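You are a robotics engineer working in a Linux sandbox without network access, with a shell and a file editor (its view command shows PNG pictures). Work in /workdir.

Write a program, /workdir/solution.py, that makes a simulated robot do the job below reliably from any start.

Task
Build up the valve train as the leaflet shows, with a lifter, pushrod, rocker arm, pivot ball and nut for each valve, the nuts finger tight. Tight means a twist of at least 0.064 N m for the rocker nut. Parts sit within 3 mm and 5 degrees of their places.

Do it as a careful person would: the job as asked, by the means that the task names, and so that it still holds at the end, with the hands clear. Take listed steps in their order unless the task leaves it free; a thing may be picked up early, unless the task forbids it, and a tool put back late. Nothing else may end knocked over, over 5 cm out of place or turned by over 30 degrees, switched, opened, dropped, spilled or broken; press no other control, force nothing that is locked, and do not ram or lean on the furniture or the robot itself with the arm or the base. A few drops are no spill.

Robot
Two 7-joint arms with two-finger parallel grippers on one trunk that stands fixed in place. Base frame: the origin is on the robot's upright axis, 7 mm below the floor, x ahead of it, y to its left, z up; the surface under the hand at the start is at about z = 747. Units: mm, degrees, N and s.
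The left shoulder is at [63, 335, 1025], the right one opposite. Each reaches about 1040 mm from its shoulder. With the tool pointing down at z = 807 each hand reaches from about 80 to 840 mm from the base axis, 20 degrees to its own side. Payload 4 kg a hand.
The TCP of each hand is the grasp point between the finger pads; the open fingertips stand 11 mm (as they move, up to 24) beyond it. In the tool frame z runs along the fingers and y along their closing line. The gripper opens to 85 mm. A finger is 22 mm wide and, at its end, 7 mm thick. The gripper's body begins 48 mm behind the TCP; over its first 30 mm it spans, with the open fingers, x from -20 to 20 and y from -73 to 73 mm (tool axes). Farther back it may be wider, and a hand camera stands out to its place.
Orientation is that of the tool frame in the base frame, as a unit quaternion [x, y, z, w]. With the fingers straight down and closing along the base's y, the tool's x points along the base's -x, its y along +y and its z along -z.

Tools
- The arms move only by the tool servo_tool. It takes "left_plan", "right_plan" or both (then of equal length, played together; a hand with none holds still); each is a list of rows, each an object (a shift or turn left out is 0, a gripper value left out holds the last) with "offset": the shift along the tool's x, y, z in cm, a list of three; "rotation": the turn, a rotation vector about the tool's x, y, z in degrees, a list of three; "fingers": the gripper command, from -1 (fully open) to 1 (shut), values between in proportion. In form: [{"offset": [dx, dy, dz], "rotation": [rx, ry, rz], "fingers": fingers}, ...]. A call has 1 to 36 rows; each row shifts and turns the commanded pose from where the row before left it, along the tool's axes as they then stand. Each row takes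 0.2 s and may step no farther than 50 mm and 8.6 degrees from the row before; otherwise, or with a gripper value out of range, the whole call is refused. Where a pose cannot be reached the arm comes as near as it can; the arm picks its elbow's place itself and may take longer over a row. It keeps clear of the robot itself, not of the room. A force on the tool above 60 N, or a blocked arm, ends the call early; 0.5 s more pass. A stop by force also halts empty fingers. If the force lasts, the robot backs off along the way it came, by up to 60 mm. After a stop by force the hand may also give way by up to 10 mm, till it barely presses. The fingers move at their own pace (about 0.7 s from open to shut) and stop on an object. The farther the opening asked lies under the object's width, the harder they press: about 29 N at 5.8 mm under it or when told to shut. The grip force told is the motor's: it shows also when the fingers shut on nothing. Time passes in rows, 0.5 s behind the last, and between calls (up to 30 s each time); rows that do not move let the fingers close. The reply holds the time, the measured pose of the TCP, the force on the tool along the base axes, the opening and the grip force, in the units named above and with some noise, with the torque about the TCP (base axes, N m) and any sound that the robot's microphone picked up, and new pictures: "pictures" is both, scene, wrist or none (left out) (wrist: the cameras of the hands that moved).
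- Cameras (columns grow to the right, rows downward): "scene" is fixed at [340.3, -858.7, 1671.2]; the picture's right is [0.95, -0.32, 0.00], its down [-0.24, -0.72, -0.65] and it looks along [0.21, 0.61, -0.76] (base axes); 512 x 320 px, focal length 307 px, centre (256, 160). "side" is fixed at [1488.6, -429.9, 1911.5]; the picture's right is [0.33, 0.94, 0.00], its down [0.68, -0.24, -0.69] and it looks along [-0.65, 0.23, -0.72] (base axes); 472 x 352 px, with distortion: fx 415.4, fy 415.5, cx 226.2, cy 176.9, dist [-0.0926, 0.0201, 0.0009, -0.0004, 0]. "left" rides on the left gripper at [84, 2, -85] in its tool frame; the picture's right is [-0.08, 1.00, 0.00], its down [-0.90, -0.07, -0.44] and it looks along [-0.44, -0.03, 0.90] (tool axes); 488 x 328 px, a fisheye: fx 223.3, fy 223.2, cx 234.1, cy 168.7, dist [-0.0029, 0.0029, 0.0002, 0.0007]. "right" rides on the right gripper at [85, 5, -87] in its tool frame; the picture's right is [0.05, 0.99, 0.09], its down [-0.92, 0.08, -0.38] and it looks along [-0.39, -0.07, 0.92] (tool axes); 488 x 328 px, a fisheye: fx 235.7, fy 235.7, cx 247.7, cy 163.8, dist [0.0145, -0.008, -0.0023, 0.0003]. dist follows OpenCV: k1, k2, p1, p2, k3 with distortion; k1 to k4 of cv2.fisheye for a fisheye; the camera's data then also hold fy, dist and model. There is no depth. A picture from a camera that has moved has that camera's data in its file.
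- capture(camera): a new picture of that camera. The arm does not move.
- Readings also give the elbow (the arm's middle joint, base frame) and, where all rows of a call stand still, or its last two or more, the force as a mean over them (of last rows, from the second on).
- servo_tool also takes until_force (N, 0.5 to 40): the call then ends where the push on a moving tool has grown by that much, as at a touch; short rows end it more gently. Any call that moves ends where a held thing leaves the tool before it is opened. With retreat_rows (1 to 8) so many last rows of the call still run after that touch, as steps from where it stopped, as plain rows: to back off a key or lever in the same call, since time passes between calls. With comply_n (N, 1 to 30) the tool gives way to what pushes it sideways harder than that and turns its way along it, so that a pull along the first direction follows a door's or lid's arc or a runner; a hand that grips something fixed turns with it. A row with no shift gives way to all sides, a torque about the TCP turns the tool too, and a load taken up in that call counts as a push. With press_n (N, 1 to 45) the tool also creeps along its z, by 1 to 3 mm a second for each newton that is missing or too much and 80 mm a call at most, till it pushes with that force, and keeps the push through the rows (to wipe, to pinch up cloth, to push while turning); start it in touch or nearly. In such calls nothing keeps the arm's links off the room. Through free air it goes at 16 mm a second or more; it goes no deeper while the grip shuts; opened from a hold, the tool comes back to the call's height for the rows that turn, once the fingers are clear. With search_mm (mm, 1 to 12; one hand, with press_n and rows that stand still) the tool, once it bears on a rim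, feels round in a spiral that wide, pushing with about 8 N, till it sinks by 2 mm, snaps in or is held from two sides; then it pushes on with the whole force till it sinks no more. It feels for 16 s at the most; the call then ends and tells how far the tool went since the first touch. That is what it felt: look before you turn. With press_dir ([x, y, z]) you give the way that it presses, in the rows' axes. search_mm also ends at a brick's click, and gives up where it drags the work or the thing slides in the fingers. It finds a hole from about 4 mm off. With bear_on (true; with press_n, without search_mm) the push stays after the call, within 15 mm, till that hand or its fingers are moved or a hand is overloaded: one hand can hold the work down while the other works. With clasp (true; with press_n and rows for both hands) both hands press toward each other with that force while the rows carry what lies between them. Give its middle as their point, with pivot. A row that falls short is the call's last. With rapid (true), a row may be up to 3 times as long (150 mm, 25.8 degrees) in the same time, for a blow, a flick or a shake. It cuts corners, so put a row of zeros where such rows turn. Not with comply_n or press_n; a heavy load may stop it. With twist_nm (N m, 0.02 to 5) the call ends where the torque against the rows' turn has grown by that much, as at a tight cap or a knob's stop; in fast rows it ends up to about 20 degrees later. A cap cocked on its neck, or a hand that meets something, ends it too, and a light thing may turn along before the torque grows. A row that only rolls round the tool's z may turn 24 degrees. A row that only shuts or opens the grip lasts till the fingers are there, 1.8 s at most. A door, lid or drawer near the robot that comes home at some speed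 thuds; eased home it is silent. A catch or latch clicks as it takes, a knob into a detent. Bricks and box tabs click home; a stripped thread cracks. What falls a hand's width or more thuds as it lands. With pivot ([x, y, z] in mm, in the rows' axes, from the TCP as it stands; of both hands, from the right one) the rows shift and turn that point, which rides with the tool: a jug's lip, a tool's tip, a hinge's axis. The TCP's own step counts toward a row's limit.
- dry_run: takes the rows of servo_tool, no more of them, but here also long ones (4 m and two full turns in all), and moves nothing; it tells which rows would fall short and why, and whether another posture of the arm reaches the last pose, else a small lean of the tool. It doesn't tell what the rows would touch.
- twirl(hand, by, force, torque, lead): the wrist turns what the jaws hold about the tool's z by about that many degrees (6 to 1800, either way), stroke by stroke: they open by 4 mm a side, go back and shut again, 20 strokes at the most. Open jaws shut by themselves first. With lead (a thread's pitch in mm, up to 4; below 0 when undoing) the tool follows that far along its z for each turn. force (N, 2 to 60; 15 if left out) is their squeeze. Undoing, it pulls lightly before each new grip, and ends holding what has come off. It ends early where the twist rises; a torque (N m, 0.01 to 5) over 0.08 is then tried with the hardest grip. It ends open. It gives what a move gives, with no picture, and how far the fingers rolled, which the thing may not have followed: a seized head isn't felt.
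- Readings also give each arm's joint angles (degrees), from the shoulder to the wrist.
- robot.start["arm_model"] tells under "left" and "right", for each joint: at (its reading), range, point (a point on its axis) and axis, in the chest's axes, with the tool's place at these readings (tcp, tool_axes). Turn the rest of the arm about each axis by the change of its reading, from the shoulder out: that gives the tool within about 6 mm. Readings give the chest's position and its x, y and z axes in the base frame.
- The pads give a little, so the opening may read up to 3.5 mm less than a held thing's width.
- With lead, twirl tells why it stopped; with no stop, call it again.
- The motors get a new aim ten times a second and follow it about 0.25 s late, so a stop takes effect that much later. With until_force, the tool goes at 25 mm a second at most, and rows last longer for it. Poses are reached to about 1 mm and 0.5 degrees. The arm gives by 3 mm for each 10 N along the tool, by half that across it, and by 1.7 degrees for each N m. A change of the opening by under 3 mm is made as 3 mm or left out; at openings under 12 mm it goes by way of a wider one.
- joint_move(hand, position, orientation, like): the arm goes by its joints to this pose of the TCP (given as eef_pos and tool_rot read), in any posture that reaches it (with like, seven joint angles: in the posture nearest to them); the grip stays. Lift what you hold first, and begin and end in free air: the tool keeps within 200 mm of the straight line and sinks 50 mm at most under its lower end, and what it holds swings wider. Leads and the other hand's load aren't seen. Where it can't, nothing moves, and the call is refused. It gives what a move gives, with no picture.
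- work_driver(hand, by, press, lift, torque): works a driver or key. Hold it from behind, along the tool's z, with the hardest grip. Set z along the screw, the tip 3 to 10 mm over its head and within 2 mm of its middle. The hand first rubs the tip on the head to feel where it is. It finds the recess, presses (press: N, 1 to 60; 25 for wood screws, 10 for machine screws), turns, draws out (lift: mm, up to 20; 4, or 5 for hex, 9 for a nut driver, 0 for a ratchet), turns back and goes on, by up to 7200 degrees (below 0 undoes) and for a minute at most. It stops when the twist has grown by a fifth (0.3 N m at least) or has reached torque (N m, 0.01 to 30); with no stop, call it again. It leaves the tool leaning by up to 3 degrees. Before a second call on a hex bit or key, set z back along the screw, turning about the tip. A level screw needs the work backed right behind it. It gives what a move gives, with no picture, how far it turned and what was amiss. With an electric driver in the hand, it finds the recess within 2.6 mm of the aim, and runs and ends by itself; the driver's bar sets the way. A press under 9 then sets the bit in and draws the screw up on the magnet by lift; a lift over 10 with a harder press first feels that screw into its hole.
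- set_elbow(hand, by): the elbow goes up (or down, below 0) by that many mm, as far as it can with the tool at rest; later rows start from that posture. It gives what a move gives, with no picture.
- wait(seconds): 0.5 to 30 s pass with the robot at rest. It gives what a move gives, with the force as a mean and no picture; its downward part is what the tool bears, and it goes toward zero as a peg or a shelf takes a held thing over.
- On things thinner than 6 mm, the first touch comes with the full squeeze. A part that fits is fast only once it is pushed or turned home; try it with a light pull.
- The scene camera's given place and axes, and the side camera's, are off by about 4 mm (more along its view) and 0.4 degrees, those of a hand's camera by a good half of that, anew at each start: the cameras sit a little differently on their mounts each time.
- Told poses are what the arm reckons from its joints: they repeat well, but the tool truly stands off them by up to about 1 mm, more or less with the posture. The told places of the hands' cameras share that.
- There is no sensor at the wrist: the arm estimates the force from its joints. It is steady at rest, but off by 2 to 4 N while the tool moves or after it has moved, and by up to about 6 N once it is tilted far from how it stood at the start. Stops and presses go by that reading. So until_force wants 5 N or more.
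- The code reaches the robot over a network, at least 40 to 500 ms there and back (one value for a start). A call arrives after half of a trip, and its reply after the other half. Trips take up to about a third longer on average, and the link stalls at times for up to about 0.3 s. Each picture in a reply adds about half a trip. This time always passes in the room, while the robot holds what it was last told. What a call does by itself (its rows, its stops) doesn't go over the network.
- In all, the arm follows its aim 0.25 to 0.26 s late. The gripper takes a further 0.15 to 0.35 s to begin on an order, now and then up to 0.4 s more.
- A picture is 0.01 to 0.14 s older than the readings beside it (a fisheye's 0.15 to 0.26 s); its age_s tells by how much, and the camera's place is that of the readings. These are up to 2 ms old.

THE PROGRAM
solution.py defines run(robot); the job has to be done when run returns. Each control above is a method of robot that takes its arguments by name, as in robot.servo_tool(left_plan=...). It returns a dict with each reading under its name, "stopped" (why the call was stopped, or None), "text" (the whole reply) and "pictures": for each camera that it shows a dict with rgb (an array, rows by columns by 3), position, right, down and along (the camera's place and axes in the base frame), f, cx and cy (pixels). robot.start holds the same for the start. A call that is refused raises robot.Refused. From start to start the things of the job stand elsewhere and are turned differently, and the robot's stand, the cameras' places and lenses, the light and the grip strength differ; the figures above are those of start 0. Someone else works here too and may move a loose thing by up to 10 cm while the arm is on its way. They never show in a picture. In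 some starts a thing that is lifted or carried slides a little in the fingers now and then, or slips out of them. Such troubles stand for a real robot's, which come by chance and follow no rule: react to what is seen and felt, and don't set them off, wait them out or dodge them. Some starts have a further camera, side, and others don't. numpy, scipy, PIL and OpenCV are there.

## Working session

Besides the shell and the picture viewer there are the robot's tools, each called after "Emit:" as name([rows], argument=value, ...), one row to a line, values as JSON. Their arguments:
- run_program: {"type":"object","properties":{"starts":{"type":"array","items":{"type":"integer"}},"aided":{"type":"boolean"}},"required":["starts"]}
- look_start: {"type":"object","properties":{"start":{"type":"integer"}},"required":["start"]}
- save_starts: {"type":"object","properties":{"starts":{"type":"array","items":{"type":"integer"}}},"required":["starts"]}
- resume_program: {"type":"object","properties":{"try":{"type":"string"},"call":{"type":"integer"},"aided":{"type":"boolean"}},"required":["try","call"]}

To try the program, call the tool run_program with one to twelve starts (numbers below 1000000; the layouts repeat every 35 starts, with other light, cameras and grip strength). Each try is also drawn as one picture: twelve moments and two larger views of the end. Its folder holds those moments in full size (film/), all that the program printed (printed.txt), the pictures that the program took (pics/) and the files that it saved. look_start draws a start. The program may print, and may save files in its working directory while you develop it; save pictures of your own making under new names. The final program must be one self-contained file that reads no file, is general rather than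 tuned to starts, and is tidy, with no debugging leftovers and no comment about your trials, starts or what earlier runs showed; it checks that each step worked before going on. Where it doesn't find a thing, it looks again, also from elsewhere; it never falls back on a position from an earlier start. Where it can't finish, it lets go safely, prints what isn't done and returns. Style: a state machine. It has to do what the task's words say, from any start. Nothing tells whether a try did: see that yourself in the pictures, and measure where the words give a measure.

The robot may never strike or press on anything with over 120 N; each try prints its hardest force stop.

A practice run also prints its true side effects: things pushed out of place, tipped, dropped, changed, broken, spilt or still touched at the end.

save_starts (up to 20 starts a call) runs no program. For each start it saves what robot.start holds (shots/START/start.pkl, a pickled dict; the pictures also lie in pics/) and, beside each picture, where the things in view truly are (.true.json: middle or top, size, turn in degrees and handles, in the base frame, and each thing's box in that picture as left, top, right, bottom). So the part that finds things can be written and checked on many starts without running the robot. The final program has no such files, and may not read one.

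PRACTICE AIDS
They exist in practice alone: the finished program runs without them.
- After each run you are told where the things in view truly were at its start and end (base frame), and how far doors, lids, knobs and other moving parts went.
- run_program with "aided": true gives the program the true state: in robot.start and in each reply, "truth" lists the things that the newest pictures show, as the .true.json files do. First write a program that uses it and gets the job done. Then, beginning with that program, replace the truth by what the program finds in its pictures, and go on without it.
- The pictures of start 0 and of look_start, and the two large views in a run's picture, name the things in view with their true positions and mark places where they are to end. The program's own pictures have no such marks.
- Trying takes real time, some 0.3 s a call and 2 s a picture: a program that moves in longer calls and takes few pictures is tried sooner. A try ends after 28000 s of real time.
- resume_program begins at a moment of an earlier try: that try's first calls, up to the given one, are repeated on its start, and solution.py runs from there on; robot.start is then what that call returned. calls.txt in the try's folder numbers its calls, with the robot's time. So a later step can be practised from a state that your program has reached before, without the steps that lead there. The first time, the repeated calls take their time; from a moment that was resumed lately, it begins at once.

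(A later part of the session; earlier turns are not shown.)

```bash
cd /workdir && cat devrun.py; cat src/e_ground.py
```

```text
"""dev harness, appended to the library in solution.py"""
import sys,time,pickle,traceback,glob,os
sys.path.insert(0,'/workdir')
import devlog
cv2.setNumThreads(1)
ROBOT=None
def describe(pl):
    if pl is None: return '-'
    return '%s c%.0f p%+.0f r%.0f w%.0f o%d v%s'%(pl.arm.side[0],pl.cost,np.sign(pl.tool[2,0])*angle_between(pl.tool[:3,2],-Z),90-angle_between(pl.tool[:3,1],Z),pl.width,pl.opening-pl.width,pl.valve)+('' if pl.push is None else ' push %s'%pl.push.round())
def inject(job):
    """drop tests: config in /workdir/inject.json, by kind -> how many of the picks are dropped"""
    import json
    if ROBOT is None or not os.path.exists('/workdir/inject.json'): return
    cfg=json.load(open('/workdir/inject.json')); arm=job.arm; k=arm.held.kind; done=inject.__dict__.setdefault('done',{})
    key=(k.name,len(job.open_valves(k)))
    if key in done or key[1] not in cfg.get(k.name,[]): return
    done[key]=1; rng=np.random.default_rng(int(abs(arm.pose[0,3])*10)+cfg.get('seed',0))
    for _ in range(30):
        to=unit((job.bench.engine-arm.pose)[:3,3]*(1,1,0))
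        goal=shift(rng.uniform(-60,60,3)*(1,1,0)+rng.uniform(0,120)*to+rng.uniform(30,170)*Z)@arm.pose
        if arm.strain(goal)[0]<.9 and job.bench.clearance(arm,goal,arm.hand)[0]>15 and job.bench.route(arm,goal) and distance_from(*job.bench.table.top,goal[None,:3,3]*(1,1,0)+job.bench.table_z*Z)[0]<-70: break
    else: return
    job.bench.travel(arm,[goal]); note('INJECT drop',k.name,arm.pose[:3,3])
    arm.follow(glide(arm.pose,shift(rng.uniform(-8,8,3))@arm.pose,2),gap=min(arm.gap+25,85),rest=2)
    raise Trouble('injected drop')
def pk(p): return None if p is None else (KINDS.index(p.kind),p.pose,p.score)
def every(b): return b.loose+b.hunches+list(b.fitted.values())
def unpk(p): return None if p is None else Part(KINDS[p[0]],p[1],p[2])
def note(*a,job=None,**shots):
    if ROBOT is None:
        if os.environ.get('NOTE'): print('   ',*a)
        return
    print('%4d %4.0f %3.0f'%(ROBOT.n,ROBOT.t,time.process_time()),'' if job else '    ',*a)
    if job and os.path.exists('/workdir/stop.txt') and ROBOT.n>int(open('/workdir/stop.txt').read()): raise RuntimeError('cut short')
    def put(**d): pickle.dump(dict(d,n=ROBOT.n),SHOTS); SHOTS.flush()
    for s in shots.values():
        v=s[0]; pic=dict(v.picture,rgb=cv2.imencode('.png',np.ascontiguousarray(v.picture['rgb']))[1])
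        put(tag=a[0],pic=pic,tool=v.tool,err=v.mount.error,wood=v.mount.wood,clear=cv2.imencode('.png',v.clear)[1],part=pk(s[1]),engine=s[2] if len(s)>2 else None)
    if job and job.bench and job.bench.table:
        b=job.bench; t=b.table; pl=job.plan
        if getattr(t,'dumped',None) is not t.trays:
            t.dumped=t.trays; put(tag='table',engine=t.engine,trays=[(TRAYS.index(s),p) for s,p in t.trays],top=(t.top[0].corners,t.top[1]),relief=vars(t.clutter[0]))
        put(tag='state',state=a[0],engine=b.engine,loose=[pk(p) for p in b.loose],hunches=[pk(p) for p in b.hunches],prints=b.fingerprints,fitted={(KINDS.index(k),v):pk(p) for (k,v),p in b.fitted.items()},held=pk(job.arm.held),arm=job.arm.side,
            mounts={x.side:(x.mount.error,x.mount.wood) for x in job.arms},target=every(b).index(job.target) if job.target in every(b) else None,
            plan=pl and dict(vars(pl),arm=pl.arm.side,part=pk(pl.part)),simple={k:v for k,v in vars(job).items() if isinstance(v,(int,float,set))})
def records(path):
    out=[]
    with open(path+'/shots.pkl','rb') as f:
        while True:
            try: out.append(pickle.load(f))
            except EOFError: return out
class Still:
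    def __init__(s,d): s.start=d
def restore(path,n,state=None):
    """the job as it was at the last state change up to call n"""
    L=devlog.read(path+'/log.pkl',1); R=records(path); job=Job(Still(L[0][2]))
    t=[r for r in R if r['tag']=='table' and r['n']<=n][-1]; s=[r for r in R if r['tag']=='state' and r['n']<=n and state in(None,r['state'])][-1]
    for e in L[:n+1]: job.link.readings.update({k:v for k,v in e[2].items() if k!='pictures'})
    b=job.bench=Bench(s['engine']); tb=b.table=Table.__new__(Table); rel=Relief.__new__(Relief); vars(rel).update(t['relief'])
    tb.engine=t['engine']; tb.trays=[(TRAYS[i],p) for i,p in t['trays']]; tb.top=Shape([t['top'][0]]),t['top'][1]; tb.clutter=rel,t['engine']
    b.loose=[unpk(p) for p in s['loose']]; b.fitted={(KINDS[k],v):unpk(p) for (k,v),p in s['fitted'].items()}
    b.hunches=[unpk(p) for p in s.get('hunches',[])]; b.fingerprints=s.get('prints',[])
    A={a.side:a for a in job.arms}; job.arm=A[s['arm']]; job.arm.held=unpk(s['held']); vars(job).update(s['simple'])
    for h,(e,w) in s['mounts'].items(): A[h].mount.correct(e); A[h].mount.wood=w
    job.target=None if s['target'] is None else every(b)[s['target']]
    if s['plan']: job.plan=Plan(**dict(s['plan'],arm=A[s['plan']['arm']],part=job.target or unpk(s['plan']['part'])))
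    return job,State[s['state']],L[:n+1]
def run(robot):
    global ROBOT,SHOTS
    out=sys.stdout; sys.stdout=open('out.txt','w',buffering=1); np.set_printoptions(precision=1,suppress=True,linewidth=250,legacy='1.25')
    SHOTS=open('shots.pkl','wb')
    try:
        if robot.start['time_s']>0:
            path,n,*mode=open('/workdir/resume.txt').read().split(); job,state,L=restore('/workdir/runs/'+path,int(n))
            ROBOT=job.link.robot=devlog.Logged(robot,devlog.read('/workdir/runs/'+path+'/log.pkl',0)[:int(n)+1]); job.link.readings.update(robot.start); job.setbacks=min(job.setbacks,1); job.laps=0; job.state=State[mode[0]] if mode and mode[0].isupper() else state
            if mode and mode[0].endswith('.py'): exec(open('/workdir/'+mode[0]).read(),dict(globals(),job=job,robot=robot))
            else: job.run()
        else: ROBOT=devlog.Logged(robot); Job(ROBOT).run()
    except Exception: traceback.print_exc(file=sys.stdout)
    sys.stdout=out
# ---------------------------------------------------------------------------- the table

TABLE_CELLS = grid(np.arange(-400, 600, 5), np.arange(-750, 750, 5))


def largest_patches(mask, count):
    """The largest connected patches of a mask, each as a mask."""
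    labels, _ = ndimage.label(mask)
    sizes = np.bincount(labels.ravel())[1:]
    return [labels == i + 1 for i in np.argsort(-sizes)[:count]]


def enclosing_rectangle(points):
    """The level pose, facing about along x, and the size of the least rectangle round the points."""
    centre, _, angle = cv2.minAreaRect(points[:, :2].astype(np.float32))
    pose = shift(*centre, 0) @ turn(((angle + 45) % 90 - 45) * Z)
    return pose, np.ptp(apply(inverse(pose), points), axis=0)[:2]


def learn_wood(views, engine):
    """Notes the colour that the table near the engine has in each camera."""
    points = apply(engine, box((-200, -170, -140, 115, 140), range(-300, 301, 20), (0,)))
    for mount in {view.mount for view in views}:
        samples = [view.sample(view.project(points), view.tones) for view in views if view.mount is mount]
        mount.wood = np.median(np.vstack([tones[clear] for tones, clear in samples]), axis=0)


def ground_votes(views, engine, cells):
    """For each cell, the share of the views that show wood there, and the share that show a tray."""
    votes, counts = 0, 0
    for view in views:
        found, clear = view.sample(view.project(apply(engine, cells)), view.grounds)
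        clear[clear] = ~ENGINE_BULK.hides(cells[clear], apply(inverse(engine), view.eye))
        votes, counts = votes + found * clear[..., None], counts + clear[..., None]
    return np.moveaxis(votes / np.maximum(counts, 1), -1, 0)


def fit_tray(views, engine, cells):
    """The shape and pose of the tray that covers these cells."""
    rough, size = enclosing_rectangle(cells)
    shape = TRAYS[int(size.prod() > 36500)]
    if abs(size[1] - 2 * shape.high[0]) < abs(size[0] - 2 * shape.high[0]) - 30:
        rough = rough @ turn(-np.copysign(90, rough[1, 0]) * Z)

    def place(values):
        return engine @ rough @ shift(*values[:2], 0) @ turn(values[2] * Z)

    def sights(values):
        return [(view, shape, inverse(view.pose) @ place(values)) for view in views]

    return shape, place(align(sights, np.zeros(3), [5, 5, 5], (4, 2, 2)))


def find_trays(views, engine):
    patches = largest_patches(ground_votes(views, engine, TABLE_CELLS + TRAY_TOP / 2 * Z)[1] > 0.4, 2)
    return [fit_tray(views, engine, TABLE_CELLS[patch]) for patch in patches if patch.sum() > 600]


class Relief:
    """Things of unknown shape: over each covered cell, solid up to where some view shows wood behind."""

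    STEP = 10.0

    def __init__(self, views, engine, cells, covered):
        columns = cells[covered][:, None] + box((0,), (0,), np.arange(0, 330, self.STEP))
        free = np.zeros(columns.shape[:2], bool)
        for view in views if covered.any() else ():
            found, clear = view.sample(view.project(apply(engine, columns)), view.grounds)
            free |= ndimage.binary_opening(clear & (found[..., 0] > 0.5), np.ones((1, 4)))
        heights = np.zeros(covered.shape)
        heights[covered] = self.STEP * np.cumprod(~free, axis=1).sum(1)
        self.heights = ndimage.grey_closing(heights, 5) * ndimage.binary_propagation(heights > 90, mask=covered)
        for patch in largest_patches(self.heights > 0, 1):
            self.heights[patch] = np.minimum(self.heights, self.easel(cells, patch))[patch]
        air = self.heights[..., None] <= np.arange(0, 450, self.STEP)
        self.field = self.STEP * (ndimage.distance_transform_edt(air) - 1)
        self.low, self.high = cells[0, 0], cells[-1, -1] + heights.max() * Z

    @staticmethod
    def easel(cells, patch):
        """How high the leaflet, which leans back from a long straight edge, can be over this patch."""
        columns = np.flatnonzero(patch.any(0))
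        front = cells[patch.argmax(0)[columns], columns]
        depths = [(front @ bearing(yaw), bearing(yaw)) for yaw in range(-30, 31)]
        depth, back = max(depths, key=lambda pair: np.sum(pair[0] < pair[0].min() + 12))
        if np.sum(depth < depth.min() + 15) < 25:
            return np.inf
        return 1.8 * (cells @ back - depth.min() + 15)

    def distance(self, points, exact_within=np.inf):
        found = ndimage.map_coordinates(self.field, (points - self.low).T / self.STEP, order=1, mode="nearest")
        return np.minimum(found, exact_within)


class Table:
    """The table top with the engine, the trays and the other things that stand on it."""

    def __init__(self, views, engine):
        self.engine = engine
        learn_wood(views, engine)
        self.trays = find_trays(views, engine)
        cells = TABLE_CELLS
        wood, tray = ground_votes(views, engine, cells + TRAY_TOP / 2 * Z)
        bare, = largest_patches(ndimage.binary_opening(wood + tray > 0.6, iterations=3), 1)
        middle, size = enclosing_rectangle(cells[bare])
        self.top = Shape([box(*zip(-size / 2, size / 2), (-200, 200))]), engine @ middle
        points = apply(engine, cells.reshape(-1, 3))
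        covered = (wood < 0.3).ravel() & (distance_from(*self.top, points) < 5)
        for shape, pose in self.screens:
            covered &= distance_from(shape, pose, points, 15) > 12
        covered = ndimage.binary_opening(covered.reshape(wood.shape), np.ones((7, 7)))
        self.clutter = Relief(views, engine, cells[::2, ::2], covered[::2, ::2]), engine

    @property
    def screens(self):
        return [(ENGINE, self.engine), *self.trays]

    @property
    def sleeves(self):
        return [foot for shape, pose in self.trays if shape is TRAYS[0] for foot in apply(pose, SLEEVES)]

    def ground(self, points):
        """The points, each moved up or down onto the table, a tray or the engine's foot."""
        result = np.array(points, float)
        result[:, 2] = self.engine[2, 3]
        decks = [(PLATE, self.engine), (SHELF, self.engine)]
        decks += [(np.column_stack([shape.low, [*shape.high[:2], TRAY_TOP]]), pose) for shape, pose in self.trays]
        for limits, pose in decks:
            (low, high), local = np.transpose(limits), apply(inverse(pose), points)
            result[((low < local) & (local < high))[:, :2].all(1), 2] = apply(pose, high)[2]
        return result

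    def plain(self, points):
        """Whether each point is clear of the engine, the clutter, the edge and the trays' corners and labels."""
        plain = (distance_from(*self.top, points) < -15) & (distance_from(*self.clutter, points) > 12)
        for shape, pose in self.trays:
            local = apply(inverse(pose), points)[:, :2]
            beyond = np.abs(local) - shape.high[:2]
            plain &= (np.linalg.norm(beyond, axis=1) > 6) & ((beyond.max(1) > 0) | (local[:, 0] > shape.low[0] + 25))
        return plain & (distance_from(ENGINE, self.engine, points, 5) > 4)

    def cells(self, step, inset=0.0):
        """Points all over the open ground."""
        shape, pose = self.top
        xs, ys = (np.arange(low + inset, high - inset, step) for low, high in zip(shape.low[:2], shape.high))
        points = self.ground(apply(pose, grid(xs, ys).reshape(-1, 3)))
        return points[(distance_from(*self.clutter, points) > -5)
                      & (distance_from(ENGINE_BULK, self.engine, points + 10 * Z, 5) > 4)]
```

```bash
cd /workdir && cat lib.py | head -20; for f in t70.py t71.py t72.py t69.py t68.py; do echo "## $f"; head -c 700 $f; done; grep -l "take_stock\|find_parts" *.py
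```

```text
"""Builds up a four-valve train: lifters, pushrods, rocker arms, pivot balls and nuts.

Units are mm and degrees. A pose is a 4 x 4 matrix in the robot's base frame; the pose of a
thing also carries the common scale of the engine and its parts, which the cameras measure.
"""
import contextlib
import copy
import enum
import functools
import heapq
import itertools
from dataclasses import dataclass, replace

import cv2
import numpy as np
from scipy import ndimage
from scipy.spatial import ConvexHull
from scipy.spatial.transform import Rotation

# ---------------------------------------------------------------------------- geometry
## t70.py
"""twirl calls: net roll and strokes by starting wrist angle"""
from dv import *
from scipy.spatial.transform import Rotation as Ro
import collections
rows=collections.defaultdict(list)
for run in sys.argv[1:]:
  for d in sorted(glob.glob('/workdir/runs/%03d_start*'%int(run))):
    try: L=devlog.read(d+'/log.pkl',0)
    except Exception as e: continue
    for i,e in enumerate(L):
        if e[0]=='twirl' and not e[2]['stopped']:
            h=e[1]['hand']; s=-1 if h=='right' else 1
            a=np.array(L[i-1][2][h+'_joint angles']); b=np.array(e[2][h+'_joint angles'])
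            roll=(Ro.from_quat(L[i-1][2][h+'_tool_rot']).inv()*Ro.from_quat(e[2][h+'_tool_rot'])).as_rotvec(degrees=True)[2## t71.py
"""best pictures of the leaflet"""
import glob,json,sys,numpy as np,cv2
out=[]
for pat in sys.argv[1:]:
  for d in glob.glob('/workdir/runs/'+pat):
    best=[]
    for f in sorted(glob.glob(d+'/pics/*left*.png')+glob.glob(d+'/pics/*right*.png'))[:40]:
        im=cv2.imread(f); h=cv2.cvtColor(im,cv2.COLOR_BGR2HSV)
        try: j=json.load(open(f[:-4]+'.json'))
        except Exception: continue
        if j['position'][0]<380: continue
        m=((h[...,1]<45)&(h[...,2]>150))[20:220,110:380]; e=cv2.Canny(im,80,160)[20:220,110:380]>0
        best.append(((cv2.dilate(m.astype(np.uint8),np.ones((5,5)))&e).sum(),f))
    if best: out.append(max(best)[1])
print(out); ims=[cv2.resize(cv2.imread(f)[:## t72.py
"""how a kind is put on: true tilt and offset at the last look, at release, and the end height"""
from dv import *
K={'ball':BALL,'nut':NUT}[sys.argv[1]]; rows=[]
for d in sorted(sum((glob.glob('/workdir/runs/%03d_start*'%int(a)) for a in sys.argv[2:]),[])):
    if not os.path.exists(d+'/shots.pkl'): continue
    L=devlog.read(d+'/log.pkl',0); RR=records(d); S=[r for r in RR if r['tag']=='state']
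    for r in RR:
        if r['tag']=='over seat' and KINDS[r['part'][0]] is K:
            s=[s for s in S if s['n']<=r['n']][-1]; nx=[s for s in S if s['n']>r['n']]
            if not nx or nx[0]['state']!='VERIFY': continue
            seat=on_valve(s['engine'],s['plan']['valve'],FITTINGS[K].seat## t69.py
"""risk of planned carries"""
from dv import *
import collections
rng=np.random.default_rng(0); U=np.sort(np.exp(.6*rng.normal(size=20000))*np.cos(rng.uniform(0,np.pi,20000)))
def poff(inset,h,k): return 1-np.searchsorted(U,inset/(np.interp(h,(0,45,85,400),(10,30,85,130))*(.5 if k in(BALL,NUT) else 1)+35*(k is PUSHROD)))/len(U)
out=collections.defaultdict(list); im=np.full((2*330,1300,3),255,np.uint8)
class Done(Exception): pass
for d in sorted(glob.glob('/workdir/runs/030_start*')):
    R=[r for r in records(d) if r['tag']=='state' and r['state']=='FIT']
    L=devlog.read(d+'/log.pkl',1); RR=records(d); devlog_read,rec=devlog.read,lib.records; devlog.read=lambda *a:L; lib.records=lambda p:R## t68.py
"""carry heights of planned routes"""
from dv import *
import collections
out=collections.defaultdict(list)
for d in sorted(glob.glob('/workdir/runs/027_start*'))[:10]:
    R=[r for r in records(d) if r['tag']=='state' and r['state']=='FIT' and r['held'][0] in(0,3)]
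    for r in R[:4]+R[-1:]:
        job,_,_=restore(d,r['n'],'FIT'); b,arm=job.bench,job.arm; t=time.time()
        st=on_valve(b.engine,job.plan.valve,FITTINGS[arm.held.kind].stations)
        goals=[st[0]@s@inverse(arm.held.pose) for _,_,s in itertools.islice(seatings(b,arm,arm.held,job.plan.width,[job.plan.valve],1.0),1)]
        if not goals: continue
        way=None
        for stop in itertools.islice(low_stops(b,arm,goals[final_a.py
final_b.py
lib.py
solution.py
t13.py
t30.py
t62.py
```

```bash
cd /workdir && cat src/c_vision.py | head -190; cat src/h_bench.py
```

```text
# ---------------------------------------------------------------------------- pictures


def ramp(values, none, full):
    return np.clip((values - none) / (full - none), 0, 1)


class Mount:
    """How a camera truly sits against its told place, in its own axes, and how it sees the table's colour."""

    def __init__(self):
        self.error, self.offset = np.zeros(6), np.eye(4)
        self.wood = None

    def correct(self, error):
        self.error, self.offset = error, shift(error[:3]) @ turn(error[3:])


class View:
    """A picture with its camera."""

    def __init__(self, picture, mount, tool=None):
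        self.rgb = np.asarray(picture["rgb"], np.float32)
        self.picture, self.mount, self.tool = picture, mount, tool
        self.told = frame(picture["position"], picture["down"], picture["along"])
        self.focal = float(picture["f"]), float(picture.get("fy", picture["f"]))
        self.centre = float(picture["cx"]) - 0.5, float(picture["cy"]) - 0.5
        self.fisheye = picture.get("model") == "fisheye"
        self.distortion = [float(k) for k in picture.get("dist", ())][:4 if self.fisheye else 2]
        rows, columns = np.indices(self.rgb.shape[:2])
        off_axis = np.hypot(columns - self.centre[0], rows - self.centre[1]) / self.focal[0]
        self.lit = (off_axis < (1.06 if self.fisheye else np.inf)).astype(np.uint8)
        self.clear = self.lit.copy()
        self.screens = []

    @property
    def pose(self):
        return self.told @ self.mount.offset

    @property
    def eye(self):
        return self.pose[:3, 3]

    def halved(self):
        """The same view with half the resolution."""
        picture = {name: value / 2 if name in ("f", "fy", "cx", "cy") else value
                   for name, value in self.picture.items()}
        picture["rgb"] = cv2.resize(self.rgb, None, fx=0.5, fy=0.5, interpolation=cv2.INTER_AREA)
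        view = View(picture, self.mount, self.tool)
        view.clear, view.screens = self.clear[::2, ::2].copy(), self.screens
        return view

    def lens(self, points):
        """The pixels of points given in the camera's frame."""
        x, y, z = points[..., 0], points[..., 1], points[..., 2]
        radius = np.sqrt(x * x + y * y) + 1e-9
        ideal = np.arctan2(radius, z)
        if not self.fisheye:
            ideal = np.tan(np.minimum(ideal, 1.0))
        square, bend = ideal * ideal, 0
        for coefficient in self.distortion[::-1]:
            bend = (bend + coefficient) * square
        stretch = ideal * (1 + bend) / radius
        return np.stack([x * stretch * self.focal[0] + self.centre[0],
                         y * stretch * self.focal[1] + self.centre[1]], -1)

    def project(self, points, offsets=None):
        """The pixels of points; with offsets, a row of them for each offset."""
        pose = self.pose
        points = (points - pose[:3, 3]) @ pose[:3, :3]
        if offsets is not None:
            points = np.float32(points.T)[:, None] + np.float32((offsets @ pose[:3, :3]).T)[:, :, None]
            points = np.moveaxis(points, 0, -1)
        return self.lens(points)

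    def unscreened(self, points, ends=None):
        """Whether no known thing stands between each point and the camera, or else each point's own far end."""
        free, both = np.ones(len(points), bool), np.vstack([points, self.eye if ends is None else ends])
        for shape, pose in self.screens if len(points) else ():
            local = apply(inverse(pose), both)
            if (local.min(0) < shape.high).all() and (local.max(0) > shape.low).all():
                free &= ~shape.hides(local[:len(points)], local[len(points):])
        return free

    def sample(self, pixels, image=None, fingers_too=False):
        """The image's values at these pixels, and whether the pixels show the room."""
        image = self.rgb if image is None else image
        shape, count = pixels.shape[:-1], pixels.size // 2
        places = np.zeros((count // 128 + 1, 128, 2), np.float32)
        places.reshape(-1)[:pixels.size] = pixels.ravel()
        values = cv2.remap(image, places, None, cv2.INTER_LINEAR, borderMode=cv2.BORDER_REPLICATE)
        clear = cv2.remap(self.lit if fingers_too else self.clear, places, None, cv2.INTER_NEAREST)
        values = values.reshape(-1, *image.shape[2:])[:count]
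        return values.reshape(shape + image.shape[2:]), clear.ravel()[:count].reshape(shape) > 0

    def tones(self):
        """For each pixel, on a log scale: its redness, its yellowness and its brightness."""
        red, green, blue = cv2.split(np.log(cv2.GaussianBlur(self.rgb, (0, 0), 0.6) + 10))
        return cv2.merge([red - green, green - blue, np.maximum(np.maximum(red, green), blue)])

    def grounds(self):
        """Which pixels have the colour of the table, and which that of a tray."""
        (redness, yellowness, brightness), usual = cv2.split(self.tones), self.mount.wood
        wood = (np.abs(redness - usual[0]) < 0.12) & (yellowness > 0.6 * usual[1]) & (brightness > usual[2] - 0.8)
        tray = (redness < -0.3) & (yellowness < -0.15)
        return cv2.morphologyEx(np.dstack([wood, tray]).astype(np.float32), cv2.MORPH_OPEN, np.ones((3, 3)))

    def finishes(self):
        """How much each pixel looks like black oxide, like steel and like yellow zinc, from 0 to 1."""
        (redness, yellowness, brightness), usual = cv2.split(self.tones), self.mount.wood
        darkness = np.float32(usual[2]) - brightness
        black = ramp(darkness, 0.6, 1.4)
        tint = np.hypot(np.minimum(redness - 0.05, 0.3 * redness), yellowness - 0.05)
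        steel = ramp(tint, 0.45, 0.15) * ramp(darkness, 1.2, 0.7)
        zinc = ramp(np.abs(redness - 0.15), 0.4, 0.2) * ramp(yellowness, 0.2, 0.5) * ramp(darkness, 1.6, 1.1)
        return cv2.merge([black, steel, zinc])

    def grain(self):
        """The direction across the edge at each pixel, its angle doubled; near unit length at a clear edge."""
        shade = np.log(cv2.GaussianBlur(self.rgb, (0, 0), 0.7) + 25)
        shade = 2 * shade - shade.mean(2, keepdims=True)
        du, dv = (cv2.Scharr(shade, -1, *order, scale=1 / 32) for order in ((1, 0), (0, 1)))
        uu, uv, vv = (du * du).mean(2), (du * dv).mean(2), (dv * dv).mean(2)
        return cv2.merge([uu - vv, 2 * uv]) / (uu + vv + 0.04 ** 2)[..., None]

    def bustle(self):
        """How much edges of unlike direction meet about each pixel."""
        strength = cv2.GaussianBlur(np.linalg.norm(self.grain, axis=2), (0, 0), 4)
        return strength - np.linalg.norm(cv2.GaussianBlur(self.grain, (0, 0), 4), axis=2)


def match_edges(view, shape, placing, reach):
    """Looks for the shape's edges within so many pixels of where they should show.

    Gives the miss of each in pixels, its weight, and how it depends on the placing's entries.
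    """
    points, tangents = shape.outline(inverse(placing)[:3, 3])
    if not len(points):
        return np.zeros(0), np.zeros(0), np.zeros((0, 12))
    seen = apply(placing, points)
    pixels = view.lens(seen)
    slopes = (view.lens(seen[:, None] + 0.1 * np.eye(3)) - pixels[:, None]) / 0.1
    along = unit(np.einsum("nij,ni->nj", slopes, tangents @ placing[:3, :3].T))
    across = along[:, ::-1] * (1, -1)
    steps = np.arange(-reach - 1.5, reach + 1.6, 0.5)
    strip = pixels[:, None] + steps[:, None] * across[:, None]
    strips = np.stack([strip + side * along[:, None] for side in (-1, 0, 1)], 1)
    colours, clear = view.sample(strips, fingers_too=shape is OPEN_PADS)
    profile = colours.mean(1)
    contrast = np.linalg.norm(profile[:, 4:] + profile[:, 3:-1] - profile[:, 1:-3] - profile[:, :-4], axis=2)
    steps = steps[2:-2]
    before, here, after = contrast[:, :-2], contrast[:, 1:-1], contrast[:, 2:]
    merit = here * (here >= before) * (here > after) * np.exp(-(steps[1:-1] / reach) ** 2)
    pick = np.arange(len(points)), merit.argmax(1)
    before, here, after = before[pick], here[pick], after[pick]
    miss = steps[1:-1][pick[1]] + np.clip(0.25 * (before - after) / (before - 2 * here + after - 1e-6), -0.3, 0.3)
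    shown = clear.all((1, 2)) & view.unscreened(apply(view.pose, seen))
    weight = shown * (merit[pick] > 0) * here ** 2 / (here ** 2 + 40 ** 2)
    pull = np.einsum("nij,nj->ni", slopes, across)
    terms = pull[:, :, None] * np.column_stack([points, np.ones(len(points))])[:, None]
    return miss, weight, terms.reshape(-1, 12)


def align(sights, values, leeway, reaches, expected=0.0):
    """Adjusts values until the shapes lie on the edges in the pictures.

    sights(values) lists (view, shape, the shape's pose in that camera's frame); leeway is how
    far each value may be expected to stray.
    """
    values, leeway = np.array(values, float), np.array(leeway, float)
    for reach in reaches:
        current = sights(values)
        probes = [sights(values + 1e-3 * step) for step in np.eye(len(values))]
        stiffness, push = np.diag(leeway ** -2.0), (expected - values) / leeway ** 2
        rows, misses, weights = [], [], []
        for i, (view, shape, placing) in enumerate(current):
            miss, weight, terms = match_edges(view, shape, placing, reach)
            rates = np.array([(probe[i][2] - placing)[:3].ravel() / 1e-3 for probe in probes])
            rows.append(terms @ rates.T)
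            misses.append(miss)
            weights.append(weight)
        rows, misses, weights = np.vstack(rows), np.concatenate(misses), np.concatenate(weights)
        step = np.zeros(len(values))
        for tolerance in (1.0, 0.5, 0.3, 0.3):
            trust = weights / (1 + ((misses - rows @ step) / (tolerance * reach)) ** 2) ** 2
# ---------------------------------------------------------------------------- free room

TRAVEL_MARGIN, EDGE_MARGIN = 16.0, 170.0
UNSURVEYED = Shape([box((-2000, 2000), (-2000, 2000), (0, 260))])
TRUNK = Shape([box((-50, 170), (-460, 460), (650, 760)), post(0, 0, 45, (760, 2000)),
               post(60, 330, 60, (760, 1090)), post(60, -330, 60, (760, 1090))])


class Bench:
    """What is known of the work and of the things about it."""

    def __init__(self, engine):
        self.engine = engine
        self.table = None
        self.loose, self.hunches, self.fitted = [], [], {}
        self.fingerprints = []
        self.cramped = False

    @property
    def table_z(self):
        return self.engine[2, 3]

    @property
    def berth(self):
        """The room that a swing of the arm has to leave."""
        return TRAVEL_MARGIN - (7 if self.cramped else 3)

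    def solids(self):
        fixtures = self.table.screens if self.table else [(UNSURVEYED, self.engine)]
        parts = [*self.loose, *self.fitted.values()]
        return fixtures + [(part.kind.shape, part.pose) for part in parts]

    def unfitted(self, parts):
        """The best of these parts that take up neither one another's room nor that of a fitted part."""
        return sift(part for part in parts if not any(map(part.overlaps, self.fitted.values())))

    def room(self, centres, radii):
        """The free room about each ball, exact up to the travel margin; when cramped, with less berth for clutter."""
        room, reach = centres[:, 2] - self.table_z, radii + TRAVEL_MARGIN
        low, high = centres.min(0) - reach.max(), centres.max(0) + reach.max()
        for shape, pose in [(TRUNK, np.eye(4)), *self.solids()] + ([self.table.clutter] if self.table else []):
            corners = apply(pose, box(*zip(shape.low, shape.high)))
            if (corners.min(0) < high).all() and (corners.max(0) > low).all():
                near = np.maximum(corners.min(0) - centres, centres - corners.max(0)).max(1) < reach
                spare = 8 * (self.cramped and isinstance(shape, Relief))
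                room[near] = np.minimum(room[near], distance_from(shape, pose, centres[near], reach[near]) + spare)
        return np.minimum(room - radii, TRAVEL_MARGIN)

    def clearance(self, arm, poses, hand):
        """For each tool pose, the least room left about the hand's balls and the forearm."""
        poses = np.reshape(poses, (-1, 4, 4))
        if len(poses) > 500:
            return np.concatenate([self.clearance(arm, half, hand) for half in np.array_split(poses, 2)])
        elbow, wrist, _ = arm.postures(poses)
        forearm = wrist[:, None] + np.linspace(0.15, 1, 6)[:, None] * (elbow - wrist)[:, None]
        centres = np.concatenate([hand[:, :3] @ poses[:, :3, :3].swapaxes(1, 2) + poses[:, None, :3, 3], forearm], 1)
        radii = np.tile(np.concatenate([hand[:, 3], np.full(6, 55.0)]), len(poses))
        return self.room(centres.reshape(-1, 3), radii).reshape(len(poses), -1).min(1)

    def drop(self, tool, gap):
        """How far the fingertips stand above the ground."""
        tips = apply(tool, box((-11, 0, 11), (-gap / 2 - 6.5, -gap / 2, gap / 2, gap / 2 + 6.5), (tip_reach(gap),)))
        return (tips - self.table.ground(tips))[:, 2].min()

    def leaves(self, margin, arm, poses, hand, all_or_none=False):
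        """Whether each tool pose leaves this margin; the bulky end of the hand is tried first."""
        free = np.ones(len(poses), bool)
        for piece in np.array_split(hand[::-1], min(1 + len(poses) // 12, 6)):
            if free.any() and (free.all() or not all_or_none):
                free[free] = self.clearance(arm, poses[free], piece) > margin
        return free

    def can_glide(self, arm, start, goal, hand, margin):
        poses = glide(start, goal, 10, 4)
        return arm.can_glide(poses) and self.clearance(arm, poses, hand).min() >= margin

    def climb(self, arm, pose, level, hand):
        """The corners of a free way from a tool pose to open air at a level; None if there is none."""
        outward = unit(self.engine[:3, 0]) * np.sign(apply(inverse(self.engine), pose[:3, 3])[0])
        for porch in pose, pose @ shift(-40 * Z), pose @ shift(-90 * Z), shift(60 * outward) @ pose:
            top = arm.drawn_in(shift(0, 0, level - porch[2, 3]) @ porch) if level > porch[2, 3] else porch
            at_pose, at_porch, at_top = self.clearance(arm, [pose, porch, top], hand) - 1
            if (at_top > self.berth and self.can_glide(arm, pose, porch, hand, min(at_pose, 4))
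                    and self.can_glide(arm, porch, top, hand, min(at_porch, 8))):
                return [pose, porch, top]
        return None

    def can_swing(self, arm, joints, hand, margin):
        return all(self.leaves(margin, arm, arm.sweep(a, b), hand, all_or_none=True).all()
                   for a, b in zip(joints, joints[1:]))

    def within_edges(self, poses):
        """How far within the table's edges each pose lies."""
        top, placing = self.table.top
        return scale_of(placing) * (top.high - np.abs(apply(inverse(placing), poses[:, :3, 3])))[:, :2].min(1)

    def keeps_over_table(self, arm, joints):
        """Whether a swing carries the held part hardly nearer to the table's edge than it is at either end."""
        poses = np.concatenate([arm.sweep(a, b) for a, b in zip(joints, joints[1:])])
        within = self.within_edges(poses @ arm.held.pose)
        return within.min() > min(within[0], within[-1], EDGE_MARGIN) - 25

    def route(self, arm, goal, winding=False):
        """A low free way to a tool pose, as the poses on its way up, across and down; None if there is none."""
        start, hand = arm.pose, arm.hand
        margin = min(*self.clearance(arm, [start, goal], hand) - 1, 8)
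        gentle = winding or np.abs(arm.postures(goal)[2] - arm.postures(start)[2]).max() < 60
        if gentle and arm.miss(goal) < 60 and self.can_glide(arm, start, goal, hand, margin):
            return [goal], [], []
        ends, lowest = [(None, None)], min(start[2, 3], goal[2, 3])
        near_levels = lowest + np.arange(0, 90, 10 if arm.held else 30)
        for level in *near_levels, *np.arange(lowest + 90, self.table_z + 600, 30):
            ends.append([self.climb(arm, pose, level, hand) or lower for pose, lower in zip((start, goal), ends[-1])])
            ways = [(up, down, []) for up, down in ends[-1:] if up and down]
            if level > max(start[2, 3], goal[2, 3]) + 30:
                ways += [(up, down, vias) for up, down in ends[-3:-2] if up and down
                         for vias in arm.detours(up[-1], down[-1])]
            for up, down, vias in ways:
                joints = arm.postures([up[-1], *vias, down[-1]])[2]
                fitting_way = winding or not arm.held or self.keeps_over_table(arm, joints)
                if fitting_way and self.can_swing(arm, joints, hand, self.berth):
                    return up[1:], [*vias, down[-1]], down[-2::-1]
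        up, down = (way or [pose] for way, pose in zip(ends[-1], (start, goal)))
        across = winding and self.wander(arm, up[-1], down[-1], hand)
        return (up[1:], across, down[-2::-1]) if across else None

    def wander(self, arm, start, goal, hand):
        """The poses of a winding way by the joints, grown at random from both its ends; None if none is found."""
        def free(*stretch):
            room = self.clearance(arm, arm.tool_poses(np.array(stretch)), hand).min()
            return room > 3 and self.can_swing(arm, stretch, hand, min(room - 1, self.berth))

        random, trees = np.random.default_rng(0), [[[joints]] for joints in arm.postures([start, goal])[2]]
        for tree in trees * 150:
            spread = random.uniform(0.2, 1.2) * np.array([12, 12, 0, 18, 18, 18, 35])
            pose = arm.tool_poses(random.normal(tree[random.integers(len(tree))][-1:], spread))
            if arm.strain(pose)[0] > 0.95 or self.clearance(arm, pose, hand)[0] < self.berth:
                continue
            joints, ways = arm.postures(pose)[2][0], []
            for branches in trees:
                nearest = min(branches, key=lambda branch: np.linalg.norm(branch[-1] - joints))
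                if free(nearest[-1], joints):
                    ways.append([*nearest, joints])
                    branches.append(ways[-1])
            if len(ways) == 2:
                return list(arm.tool_poses(np.array(ways[0][1:] + ways[1][-2::-1])))
        return None

    def untwist(self, arm):
        """Raises the arm from the shoulder and brings it into a plain posture, if there is room for that."""
        margin = min(self.clearance(arm, arm.tool_poses(arm.joints[None]), arm.hand)[0] - 1, 6)
        for raised, turned in itertools.product((20, 35, 50), (0, 15, -15)):
            high = arm.joints - (turned, raised, 0, 0, 0, 0, 0)
            stages = np.array([high, (heading(arm.pose[:3, 3] - arm.shoulder), 10, 0, 80, 0, 90, 0)])
            if self.can_swing(arm, [arm.joints, *stages], arm.hand, margin):
                note("untwist", arm.joints, raised, turned)  # dev
                for pose, joints in zip(arm.tool_poses(stages), stages):
                    arm.swing(pose, joints)
                return

    def travel(self, arm, goals):
        """Takes the tool to the first of these poses that a free way leads to, and gives that pose."""
        if arm.twisted:
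            self.untwist(arm)
        rounds = enumerate(itertools.tee(itertools.islice(goals, 5)))
        for winding, goal in ((winding, goal) for winding, choices in rounds for goal in choices):
            if way := self.route(arm, goal, winding):
                up, across, down = way
                arm.move(*up)
                for pose in across:
                    plain = arm.postures([arm.pose, pose])[2]
                    if not (self.can_swing(arm, [arm.joints, plain[1]], arm.hand, 6) and arm.swing(pose)):
                        if arm.twisted:
                            raise Trouble(f"the {arm.side} arm is twisted")
                        arm.move(*arm.sweep(*arm.postures([arm.pose, pose])[2])[2:-1:2], pose)
                arm.move(*down)
                return goal
        raise NoWay(f"no free way for the {arm.side} hand")

    def vantages(self, arm, target, distance, sight, facing):
        """Tool poses from which the hand camera sees the target about along the line of sight, best first."""
        lens = inverse(arm.camera @ turn(8 * X))
        leans = [(0, 0), *itertools.product((10, 20, 30, 42), range(0, 360, 30))]
        poses, costs = [], []
        for (tilt, around), farther in itertools.product(leans, (0, 50, 110)):
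            eye = frame(target, Y, sight) @ turn(tilt * bearing(around)) @ shift(0, 0, -distance - farther)
            aims = apply(inverse(self.engine), np.vstack([polygon(*target, 10, 4), eye[:3, 3]]))
            cameras = eye @ spins(18)
            poses.append(cameras @ lens)
            costs.append(tilt + 0.4 * farther + 100 * ENGINE_BULK.hides(aims[:-1], aims[-1]).mean()
                         - 18 * cameras[:, :3, 1] @ facing)
        poses, costs = np.concatenate(poses), np.concatenate(costs)
        strain = arm.strain(poses)
        costs += 8 * strain + 0.05 * np.abs(arm.postures(poses)[2][:, 6] - arm.joints[6])
        for i in np.argsort(costs):
            if strain[i] < 0.9 and self.clearance(arm, poses[i], arm.hand)[0] >= TRAVEL_MARGIN - 1:
                yield poses[i]

    def look(self, arm):
        view = arm.look()
        view.screens = self.table.screens if self.table else []
        return view

    def look_at(self, arm, target, distance, sight=-Z, facing=0 * X):
        self.travel(arm, self.vantages(arm, target, distance, sight, facing))
        return self.look(arm)
```

```bash
cd /workdir && cat t62.py; cat dv.py; cat src/d_arm.py
```

```text
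from dv import *
def views_between(path,job,a,b):
    L=devlog.read(path+'/log.pkl'); M={x.side:x.mount for x in job.arms}; V=[]; last={}
    for i,(name,_,r,_) in enumerate(L[:b+1]):
        last.update(r)
        for h,p in r.get('pictures',{}).items():
            if h in M and i>=a:
                v=View(p,M[h],tool_pose(last,h)); mask_fingers(v,round(last[h+'_finger_gap'])); v.screens=job.bench.table.screens; V.append(v)
    return V,L
if __name__=='__main__':
  for x,a,b in [('26:32',327,383),('26:32',556,612),('26:32',706,777),('26:31',442,499)]:
    job,_,_=restore(rp(x),b); V,L=views_between(rp(x),job,a,b); t=time.time()
    F=find_parts(V,job.bench.table,{PUSHROD:job.wanted()[PUSHROD]})
    print(x,b,'%.0f s'%(time.time()-t),[(p.centre.round().astype(int).tolist(),round(float(p.score),2)) for p in F[:8]],flush=True)
"""dev helpers"""
import pickle,glob,json,time,sys,os
import build; open('/workdir/lib.py','w').write(build.source()+open('/workdir/devrun.py').read())
from lib import *
import lib
from mont import mont
np.set_printoptions(precision=2,suppress=True,linewidth=190)
def start(i): return pickle.load(open(f'/workdir/shots/{i}/start.pkl','rb'))
def draw(view,items,s=2,g=.7,centre=None,half=None,size=None):
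    im=view.rgb[...,::-1]; o=np.zeros(2)
    im=im*(0.6+0.4*view.clear[...,None]).astype(np.float32)
    if centre is not None:
        c=np.round(view.project(np.array(centre,float))); o=c-half; s=size/(2*half)
        im=cv2.warpAffine(im,np.array([[1,0,-o[0]],[0,1,-o[1]]]),(2*half,2*half))
    im=cv2.resize(im,None,fx=s,fy=s,interpolation=cv2.INTER_CUBIC); im=(255*(np.clip(im,0,255)/255.)**g).astype(np.uint8).copy()
    for k,it in enumerate(items):
        shape,pose=it[:2]; col=it[2] if len(it)>2 else (0,255,0)
        p=shape.outline(apply(inverse(pose),view.pose[:3,3]))[0] if hasattr(shape,'outline') else shape
        for uv in view.project(apply(pose,p)):
            q=(uv-o+.5)*s-.5
            if np.abs(q).max()<1e4: cv2.circle(im,(int(round(q[0])),int(round(q[1]))),1,col,-1)
    return im
def label(im,t): cv2.putText(im,str(t),(3,14),0,.45,(0,0,0),3); cv2.putText(im,str(t),(3,14),0,.45,(0,255,255),1); return im
def truth(i):
    seen={}
    for f in glob.glob(f'/workdir/shots/{i}/pics/*.true.json'):
        d=json.load(open(f)); d=d if isinstance(d,list) else d.get('things',d)
        for t in d: seen[(t['name'],tuple(t['centre']))]=t
    return list(seen.values())
import devlog
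def tool_pose(d,h):
    T=shift(d[h+'_eef_pos']);T[:3,:3]=Rotation.from_quat(d[h+'_tool_rot']).as_matrix();return T
def load_views(path,n=None):
    L=devlog.read(path+'/log.pkl'); M={h:Mount() for h in('left','right')}; V=[]; last={}
    for i,(name,a,r,_) in enumerate(L):
        last.update(r)
        for h,p in r.get('pictures',{}).items():
            if h in M and (n is None or len(V)<n):
                v=View(p,M[h],tool_pose(last,h)); v.side=h; v.call=i; v.gap=last[h+'_finger_gap']
                if i==0: M[h].correct(spot_pads([v]))
                mask_fingers(v,round(v.gap)); V.append(v)
    return L,M,V
SURV={int(p.split('start')[1]):p for p in sorted(glob.glob('/workdir/runs/01[2-5]_start*'))}
def survey(i):
    """calibrated survey views and engine"""
    f=f'/workdir/cache/s{i}.pkl'
    if not os.path.exists(f):
        L,M,V=load_views(SURV[i],18)
        E,sc=spot_engine(V[:2]+[View(L[0][2]['pictures']['scene'],Mount())],740)
        for h in M: M[h].correct(spot_pads([v for v in V if v.side==h]))
        for v in V: v.clear=v.lit.copy(); mask_fingers(v,85)
        E=calibrate(V,E,(10,8,6,4,3,2,2,1.5))
        pickle.dump((E,{h:M[h].error for h in M}),open(f,'wb'))
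    E,err=pickle.load(open(f,'rb')); L,M,V=load_views(SURV[i],18)
    for h in M: M[h].correct(err[h])
    for v in V: v.clear=v.lit.copy(); mask_fingers(v,85)
    return V,E
def scene(i):
    V,E=survey(i); tb=Table(V,E)
    for v in V: v.screens=tb.screens
    return V,tb
def nearest_truth(T,p):
    c=[t for t in T if p.kind.name in t['name']]
    if not c: return None,99
    t=min(c,key=lambda t:np.linalg.norm(p.centre-t['centre'])); return t,np.linalg.norm(p.centre-t['centre'])
def crop(V,p,size=128,k=0,mm=None,over=True,g=.8):
    vs=best_views(V,p.core+5*Z,k+1) or V; v=vs[-1]; mm=mm or p.kind.shape.high.max()*1.2+14
    return draw(v,[(p.kind.shape,p.pose)]*over,centre=p.centre,half=int(mm*230/np.linalg.norm(v.eye-p.centre)),size=size,g=g)
class FakeRobot:
    def __init__(s,d): s.start=d
def bench_of(i):
    V,tb=scene(i); b=Bench(tb.engine); b.table=tb
    P=[settled(tb,Part(KINDS[k],p,s)) for k,p,s in pickle.load(open(f'/workdir/cache/p{i}.pkl','rb'))]
    b.loose=[p for k in KINDS for p in [q for q in P if q.kind is k][:4] if p.score>.48]
    link=Link(FakeRobot(start(i))); return V,b,[Arm(link,s) for s in('left','right')]
def rp(x): return glob.glob('/workdir/runs/%03d_start%d'%tuple(map(int,x.split(':'))))[0]
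def view_of(r):
    m=Mount(); m.correct(r['err']); m.wood=r['wood']; v=View(dict(r['pic'],rgb=cv2.imdecode(r['pic']['rgb'],1)),m,r['tool']); v.clear=cv2.imdecode(r['clear'],0); return v
# ---------------------------------------------------------------------------- the arms

UPPER_ARM, FOREARM, HAND = 420.8, 314.3, 309.5
NEAREST, FARTHEST = 265.0, 728.0
ROWS_PER_CALL = 36


class Trouble(Exception):
    """A step did not go as planned."""


class NoWay(Trouble):
    """No free way leads where the hand should go."""


class Link:
    """The robot, with its newest readings."""

    def __init__(self, robot):
        self.robot = robot
        self.readings = dict(robot.start)

    def call(self, control, **arguments):
        try:
            reply = getattr(self.robot, control)(**arguments)
        except self.robot.Refused as refusal:
            raise Trouble(f"{control} was refused: {refusal}") from refusal
        self.readings.update(reply)
        return reply


def glide(start, goal, step=45.0, turn_step=8.0):
    """Poses on the straight way from start to goal, both included."""
    way, rotation = goal[:3, 3] - start[:3, 3], rotation_between(start, goal)
    count = np.ceil(max(1, np.linalg.norm(way) / step, np.linalg.norm(rotation) / turn_step))
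    share = np.linspace(0, 1, int(count) + 1)[:, None]
    poses = np.tile(start, (len(share), 1, 1))
    poses[:, :3, 3] += share * way
    poses[:, :3, :3] = start[:3, :3] @ Rotation.from_rotvec(share * rotation, degrees=True).as_matrix()
    return poses


class Arm:
    """One arm with its gripper and camera. Joint angles count the same way on both arms."""

    def __init__(self, link, side):
        self.link, self.side = link, side
        self.mount = Mount()
        self.held = self.unreached = None
        model = link.readings["arm_model"][side]
        self.shoulder = np.array([*model["point"][0][:2], 0]) + link.readings["chest position"]
        mirror = np.sign(np.dot(model["axis"][6], model["tool_axes"][2]))
        self.signs = np.array([-mirror, 1, mirror, 1, mirror, 1, mirror])
        self.first_view = View(link.readings["pictures"][side], self.mount, self.pose)
        self.camera = inverse(self.pose) @ self.first_view.told

    def reading(self, name):
        return np.array(self.link.readings[f"{self.side}_{name}"], float)

    @property
    def pose(self):
        return shift(self.reading("eef_pos")) @ turn(Rotation.from_quat(self.reading("tool_rot")).as_rotvec(True))

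    @property
    def gap(self):
        return float(self.reading("finger_gap"))

    @property
    def joints(self):
        return self.signs * self.reading("joint angles")

    @property
    def twisted(self):
        """Whether the arm is far from its plain posture, as when the wrist has flipped over."""
        return self.joints[5] < 0 or np.abs(self.joints - self.postures(self.pose)[2]).max() > 110

    @property
    def hand(self):
        """Balls that cover the hand and the part that it holds."""
        own = hand_balls(round(self.gap))
        return np.vstack([own, self.held.balls]) if self.held else own

    def postures(self, poses):
        """For each tool pose, with the elbow up: the elbow, the wrist and the joint angles."""
        poses = np.reshape(poses, (-1, 4, 4))
        wrist = poses[:, :3, 3] - HAND * poses[:, :3, 2]
        span = np.clip(np.linalg.norm(wrist - self.shoulder, axis=1, keepdims=True), NEAREST - 15, FARTHEST + 5)
        out = unit(wrist - self.shoulder)
        rise = np.arccos((UPPER_ARM ** 2 + span ** 2 - FOREARM ** 2) / (2 * UPPER_ARM * span))
        upper = np.cos(rise) * out + np.sin(rise) * unit(Z - out[:, 2:] * out)
        along, across = unit(span * out - UPPER_ARM * upper), unit(np.cross(Z, out))
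        bend = np.stack([np.cross(across, along), across, along], 1) @ poses[:, :3, :3]
        angles = (np.arctan2(out[:, 1], out[:, 0]), np.arccos(out[:, 2:]) - rise, np.zeros(len(poses)),
                  np.arccos((upper * along).sum(1)), np.arctan2(bend[:, 1, 2], bend[:, 0, 2]),
                  np.arccos(np.clip(bend[:, 2, 2], -1, 1)), np.arctan2(-bend[:, 2, 1], bend[:, 2, 0]))
        return self.shoulder + UPPER_ARM * upper, wrist, np.degrees(np.column_stack(angles))

    def tool_poses(self, joints):
        upper = Rotation.from_euler("ZYZ", joints[:, :3], degrees=True)
        fore = upper * Rotation.from_rotvec(joints[:, 3:4] * Y, degrees=True)
        hand = fore * Rotation.from_euler("ZYZ", joints[:, 4:] + 180 * Z, degrees=True)
        poses = np.tile(np.eye(4), (len(joints), 1, 1))
        poses[:, :3, :3] = hand.as_matrix()
        poses[:, :3, 3] = self.shoulder + upper.apply(UPPER_ARM * Z) + fore.apply(FOREARM * Z) + hand.apply(HAND * Z)
        return poses

    def strain(self, poses):
        """How near each pose brings the arm to a limit: 0 is at ease, over 1 is out of reach."""
        _, wrist, joints = self.postures(poses)
        span, out = (np.linalg.norm((wrist - self.shoulder)[:, :axes], axis=1) for axes in (3, 2))
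        swing, _, _, _, twist, bend, roll = np.abs(joints).T
        spare = [(FARTHEST - span) / 30, (span - NEAREST) / 50, (out - 130) / 100, (130 - swing) / 30,
                 (140 - twist) / 50, (bend - 10) / 12, (113 - bend) / 10, (165 - roll) / 30]
        return np.maximum(1 - np.min(spare, axis=0), 0)

    def can_glide(self, poses):
        strain, joints = self.strain(poses), self.postures(poses)[2]
        return strain.max() <= max(1.05, strain[0] + 0.05) and np.abs(np.diff(joints, axis=0)).max() < 90

    def sweep(self, start, goal):
        """The tool's poses while the joints go evenly from one set of angles to another."""
        count = np.abs((goal - start) / (1.2, 1.2, 2, 2, 3, 3, 6)).max()
        return self.tool_poses(np.linspace(start, goal, 2 * int(count / 2) + 3))

    def drawn_in(self, pose):
        """The pose, moved level toward the shoulder if it lies beyond reach."""
        out = pose[:3, 3] - HAND * pose[:3, 2] - self.shoulder
        excess = np.hypot(*out[:2]) - np.sqrt(max((FARTHEST - 3) ** 2 - out[2] ** 2, 0))
        return shift(-max(excess, 0) * bearing(heading(out))) @ pose

    def detours(self, start, goal):
        """Ways round for a swing, each as poses within reach: to either side of its middle, or with the arm raised."""
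        joints = self.postures([start, goal])[2]
        middle, aside = self.tool_poses(joints.mean(0)[None]), unit(np.cross(Z, goal[:3, 3] - start[:3, 3]))
        ways = [shift(distance * aside) @ middle for distance in (45, -45, 100, -100, 200, -200)]
        ways += [self.tool_poses(joints - (0, raised, 0, 0, 0, 0, 0)) for raised in (12, 25)]
        return [poses for poses in ways if self.strain(poses).max() < 0.95]

    def swing(self, goal, joints=None):
        """Goes to a pose by the joints, and tells whether the robot found a way.

        It goes in stages where the way bulges or tips a load, since the robot would take another way there.
        """
        if self.miss(goal) < 5:
            return True
        joints = self.postures(goal)[2][0] if joints is None else joints
        way = self.sweep(self.joints, joints)
        bulge = np.abs(way - np.linspace(way[0], way[-1], len(way))).max(0)
        tips = np.linalg.norm(bulge[2, :3]) > (0.1 if self.reading("grip_force") > 5 else 0.3)
        if tips or bulge.max() > 80 or way[:, 2, 3].min() < way[[0, -1], 2, 3].min() - 30:
            return self.swing(way[len(way) // 2], (self.joints + joints) / 2) and self.swing(goal, joints)
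        try:
            reply = self.link.call("joint_move", hand=self.side, position=goal[:3, 3].tolist(),
                                   orientation=Rotation.from_matrix(goal[:3, :3]).as_quat().tolist(),
                                   like=(self.signs * joints).tolist())
        except Trouble:
            note("swing refused", self.pose[:3, 3], goal[:3, 3], self.joints, joints)  # dev
            return False
        self.unreached = None
        self.check_arrival(goal, reply)
        return True

    def follow(self, poses, gap=None, rest=0, **options):
        """Moves through the poses, of which the first is the present one, then rests for some rows.

        Rows count from the pose last asked for, so one that the arm did not reach is taken back first.
        """
        if len(poses) and self.unreached is not None:
            poses = [*glide(self.unreached, poses[0])[:-1], *poses]
        rows = [{"offset": list(a[:3, :3].T @ (b[:3, 3] - a[:3, 3]) / 10), "rotation": list(rotation_between(a, b))}
                for a, b in zip(poses, poses[1:])] + [{"offset": [0, 0, 0]} for _ in range(rest)]
        if gap is not None:
            rows[0]["fingers"] = 1 - 2 * gap / OPEN
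        for first in range(0, len(rows), ROWS_PER_CALL):
            last = first + ROWS_PER_CALL >= len(rows)
            extras = {name: value for name, value in options.items() if last or name != "pictures"}
            reply = self.link.call("servo_tool", **{f"{self.side}_plan": rows[first:first + ROWS_PER_CALL]}, **extras)
            if reply["stopped"]:
                self.unreached = None
                return reply
        if len(poses):
            self.unreached = poses[-1] if self.miss(poses[-1]) > 3 else None
        return reply

    def move(self, *goals, step=25.0, **options):
        """Goes straight from pose to pose through free air."""
        poses = [self.pose]
        for goal in goals:
            if not np.allclose(goal, poses[-1]):
                poses += list(glide(poses[-1], goal, step)[1:])
        if len(poses) > 1:
            self.check_arrival(goals[-1], self.follow(poses, **options))

    def settle(self, goal):
        """Closes in on a nearby pose."""
        for tolerance in 0.4, 1.0:
            if self.miss(goal) > tolerance:
                self.move(goal, step=10, rest=1)

    def feel(self, goal, step=1.0, force=5.0):
        """Moves slowly toward a pose, and tells whether a touch came first; a true one comes twice at one place."""
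        for attempt in range(5):
            start = self.pose
            if not self.follow(glide(start, goal, step, step), until_force=force)["stopped"]:
                return False
            if attempt and self.miss(start) < 1.2:
                break
            step = min(step, 2)
        return True

    def open_to(self, gap):
        self.follow([], gap=gap, rest=2)

    def miss(self, goal):
        """How far the tool is from a pose, a degree counting as a millimetre."""
        return max(np.linalg.norm(goal[:3, 3] - self.pose[:3, 3]), np.linalg.norm(rotation_between(self.pose, goal)))

    def check_arrival(self, goal, reply):
        if reply["stopped"] or self.miss(goal) > 10:
            raise Trouble(f"the {self.side} hand fell short: {reply['stopped']}")

    def look(self):
        reply = self.follow([], rest=2, pictures="wrist")
        if self.side not in reply["pictures"]:
            reply = self.link.call("capture", camera=self.side)
        view = View(reply["pictures"][self.side], self.mount, self.pose)
        mask_fingers(view, round(self.gap))
        return view
```

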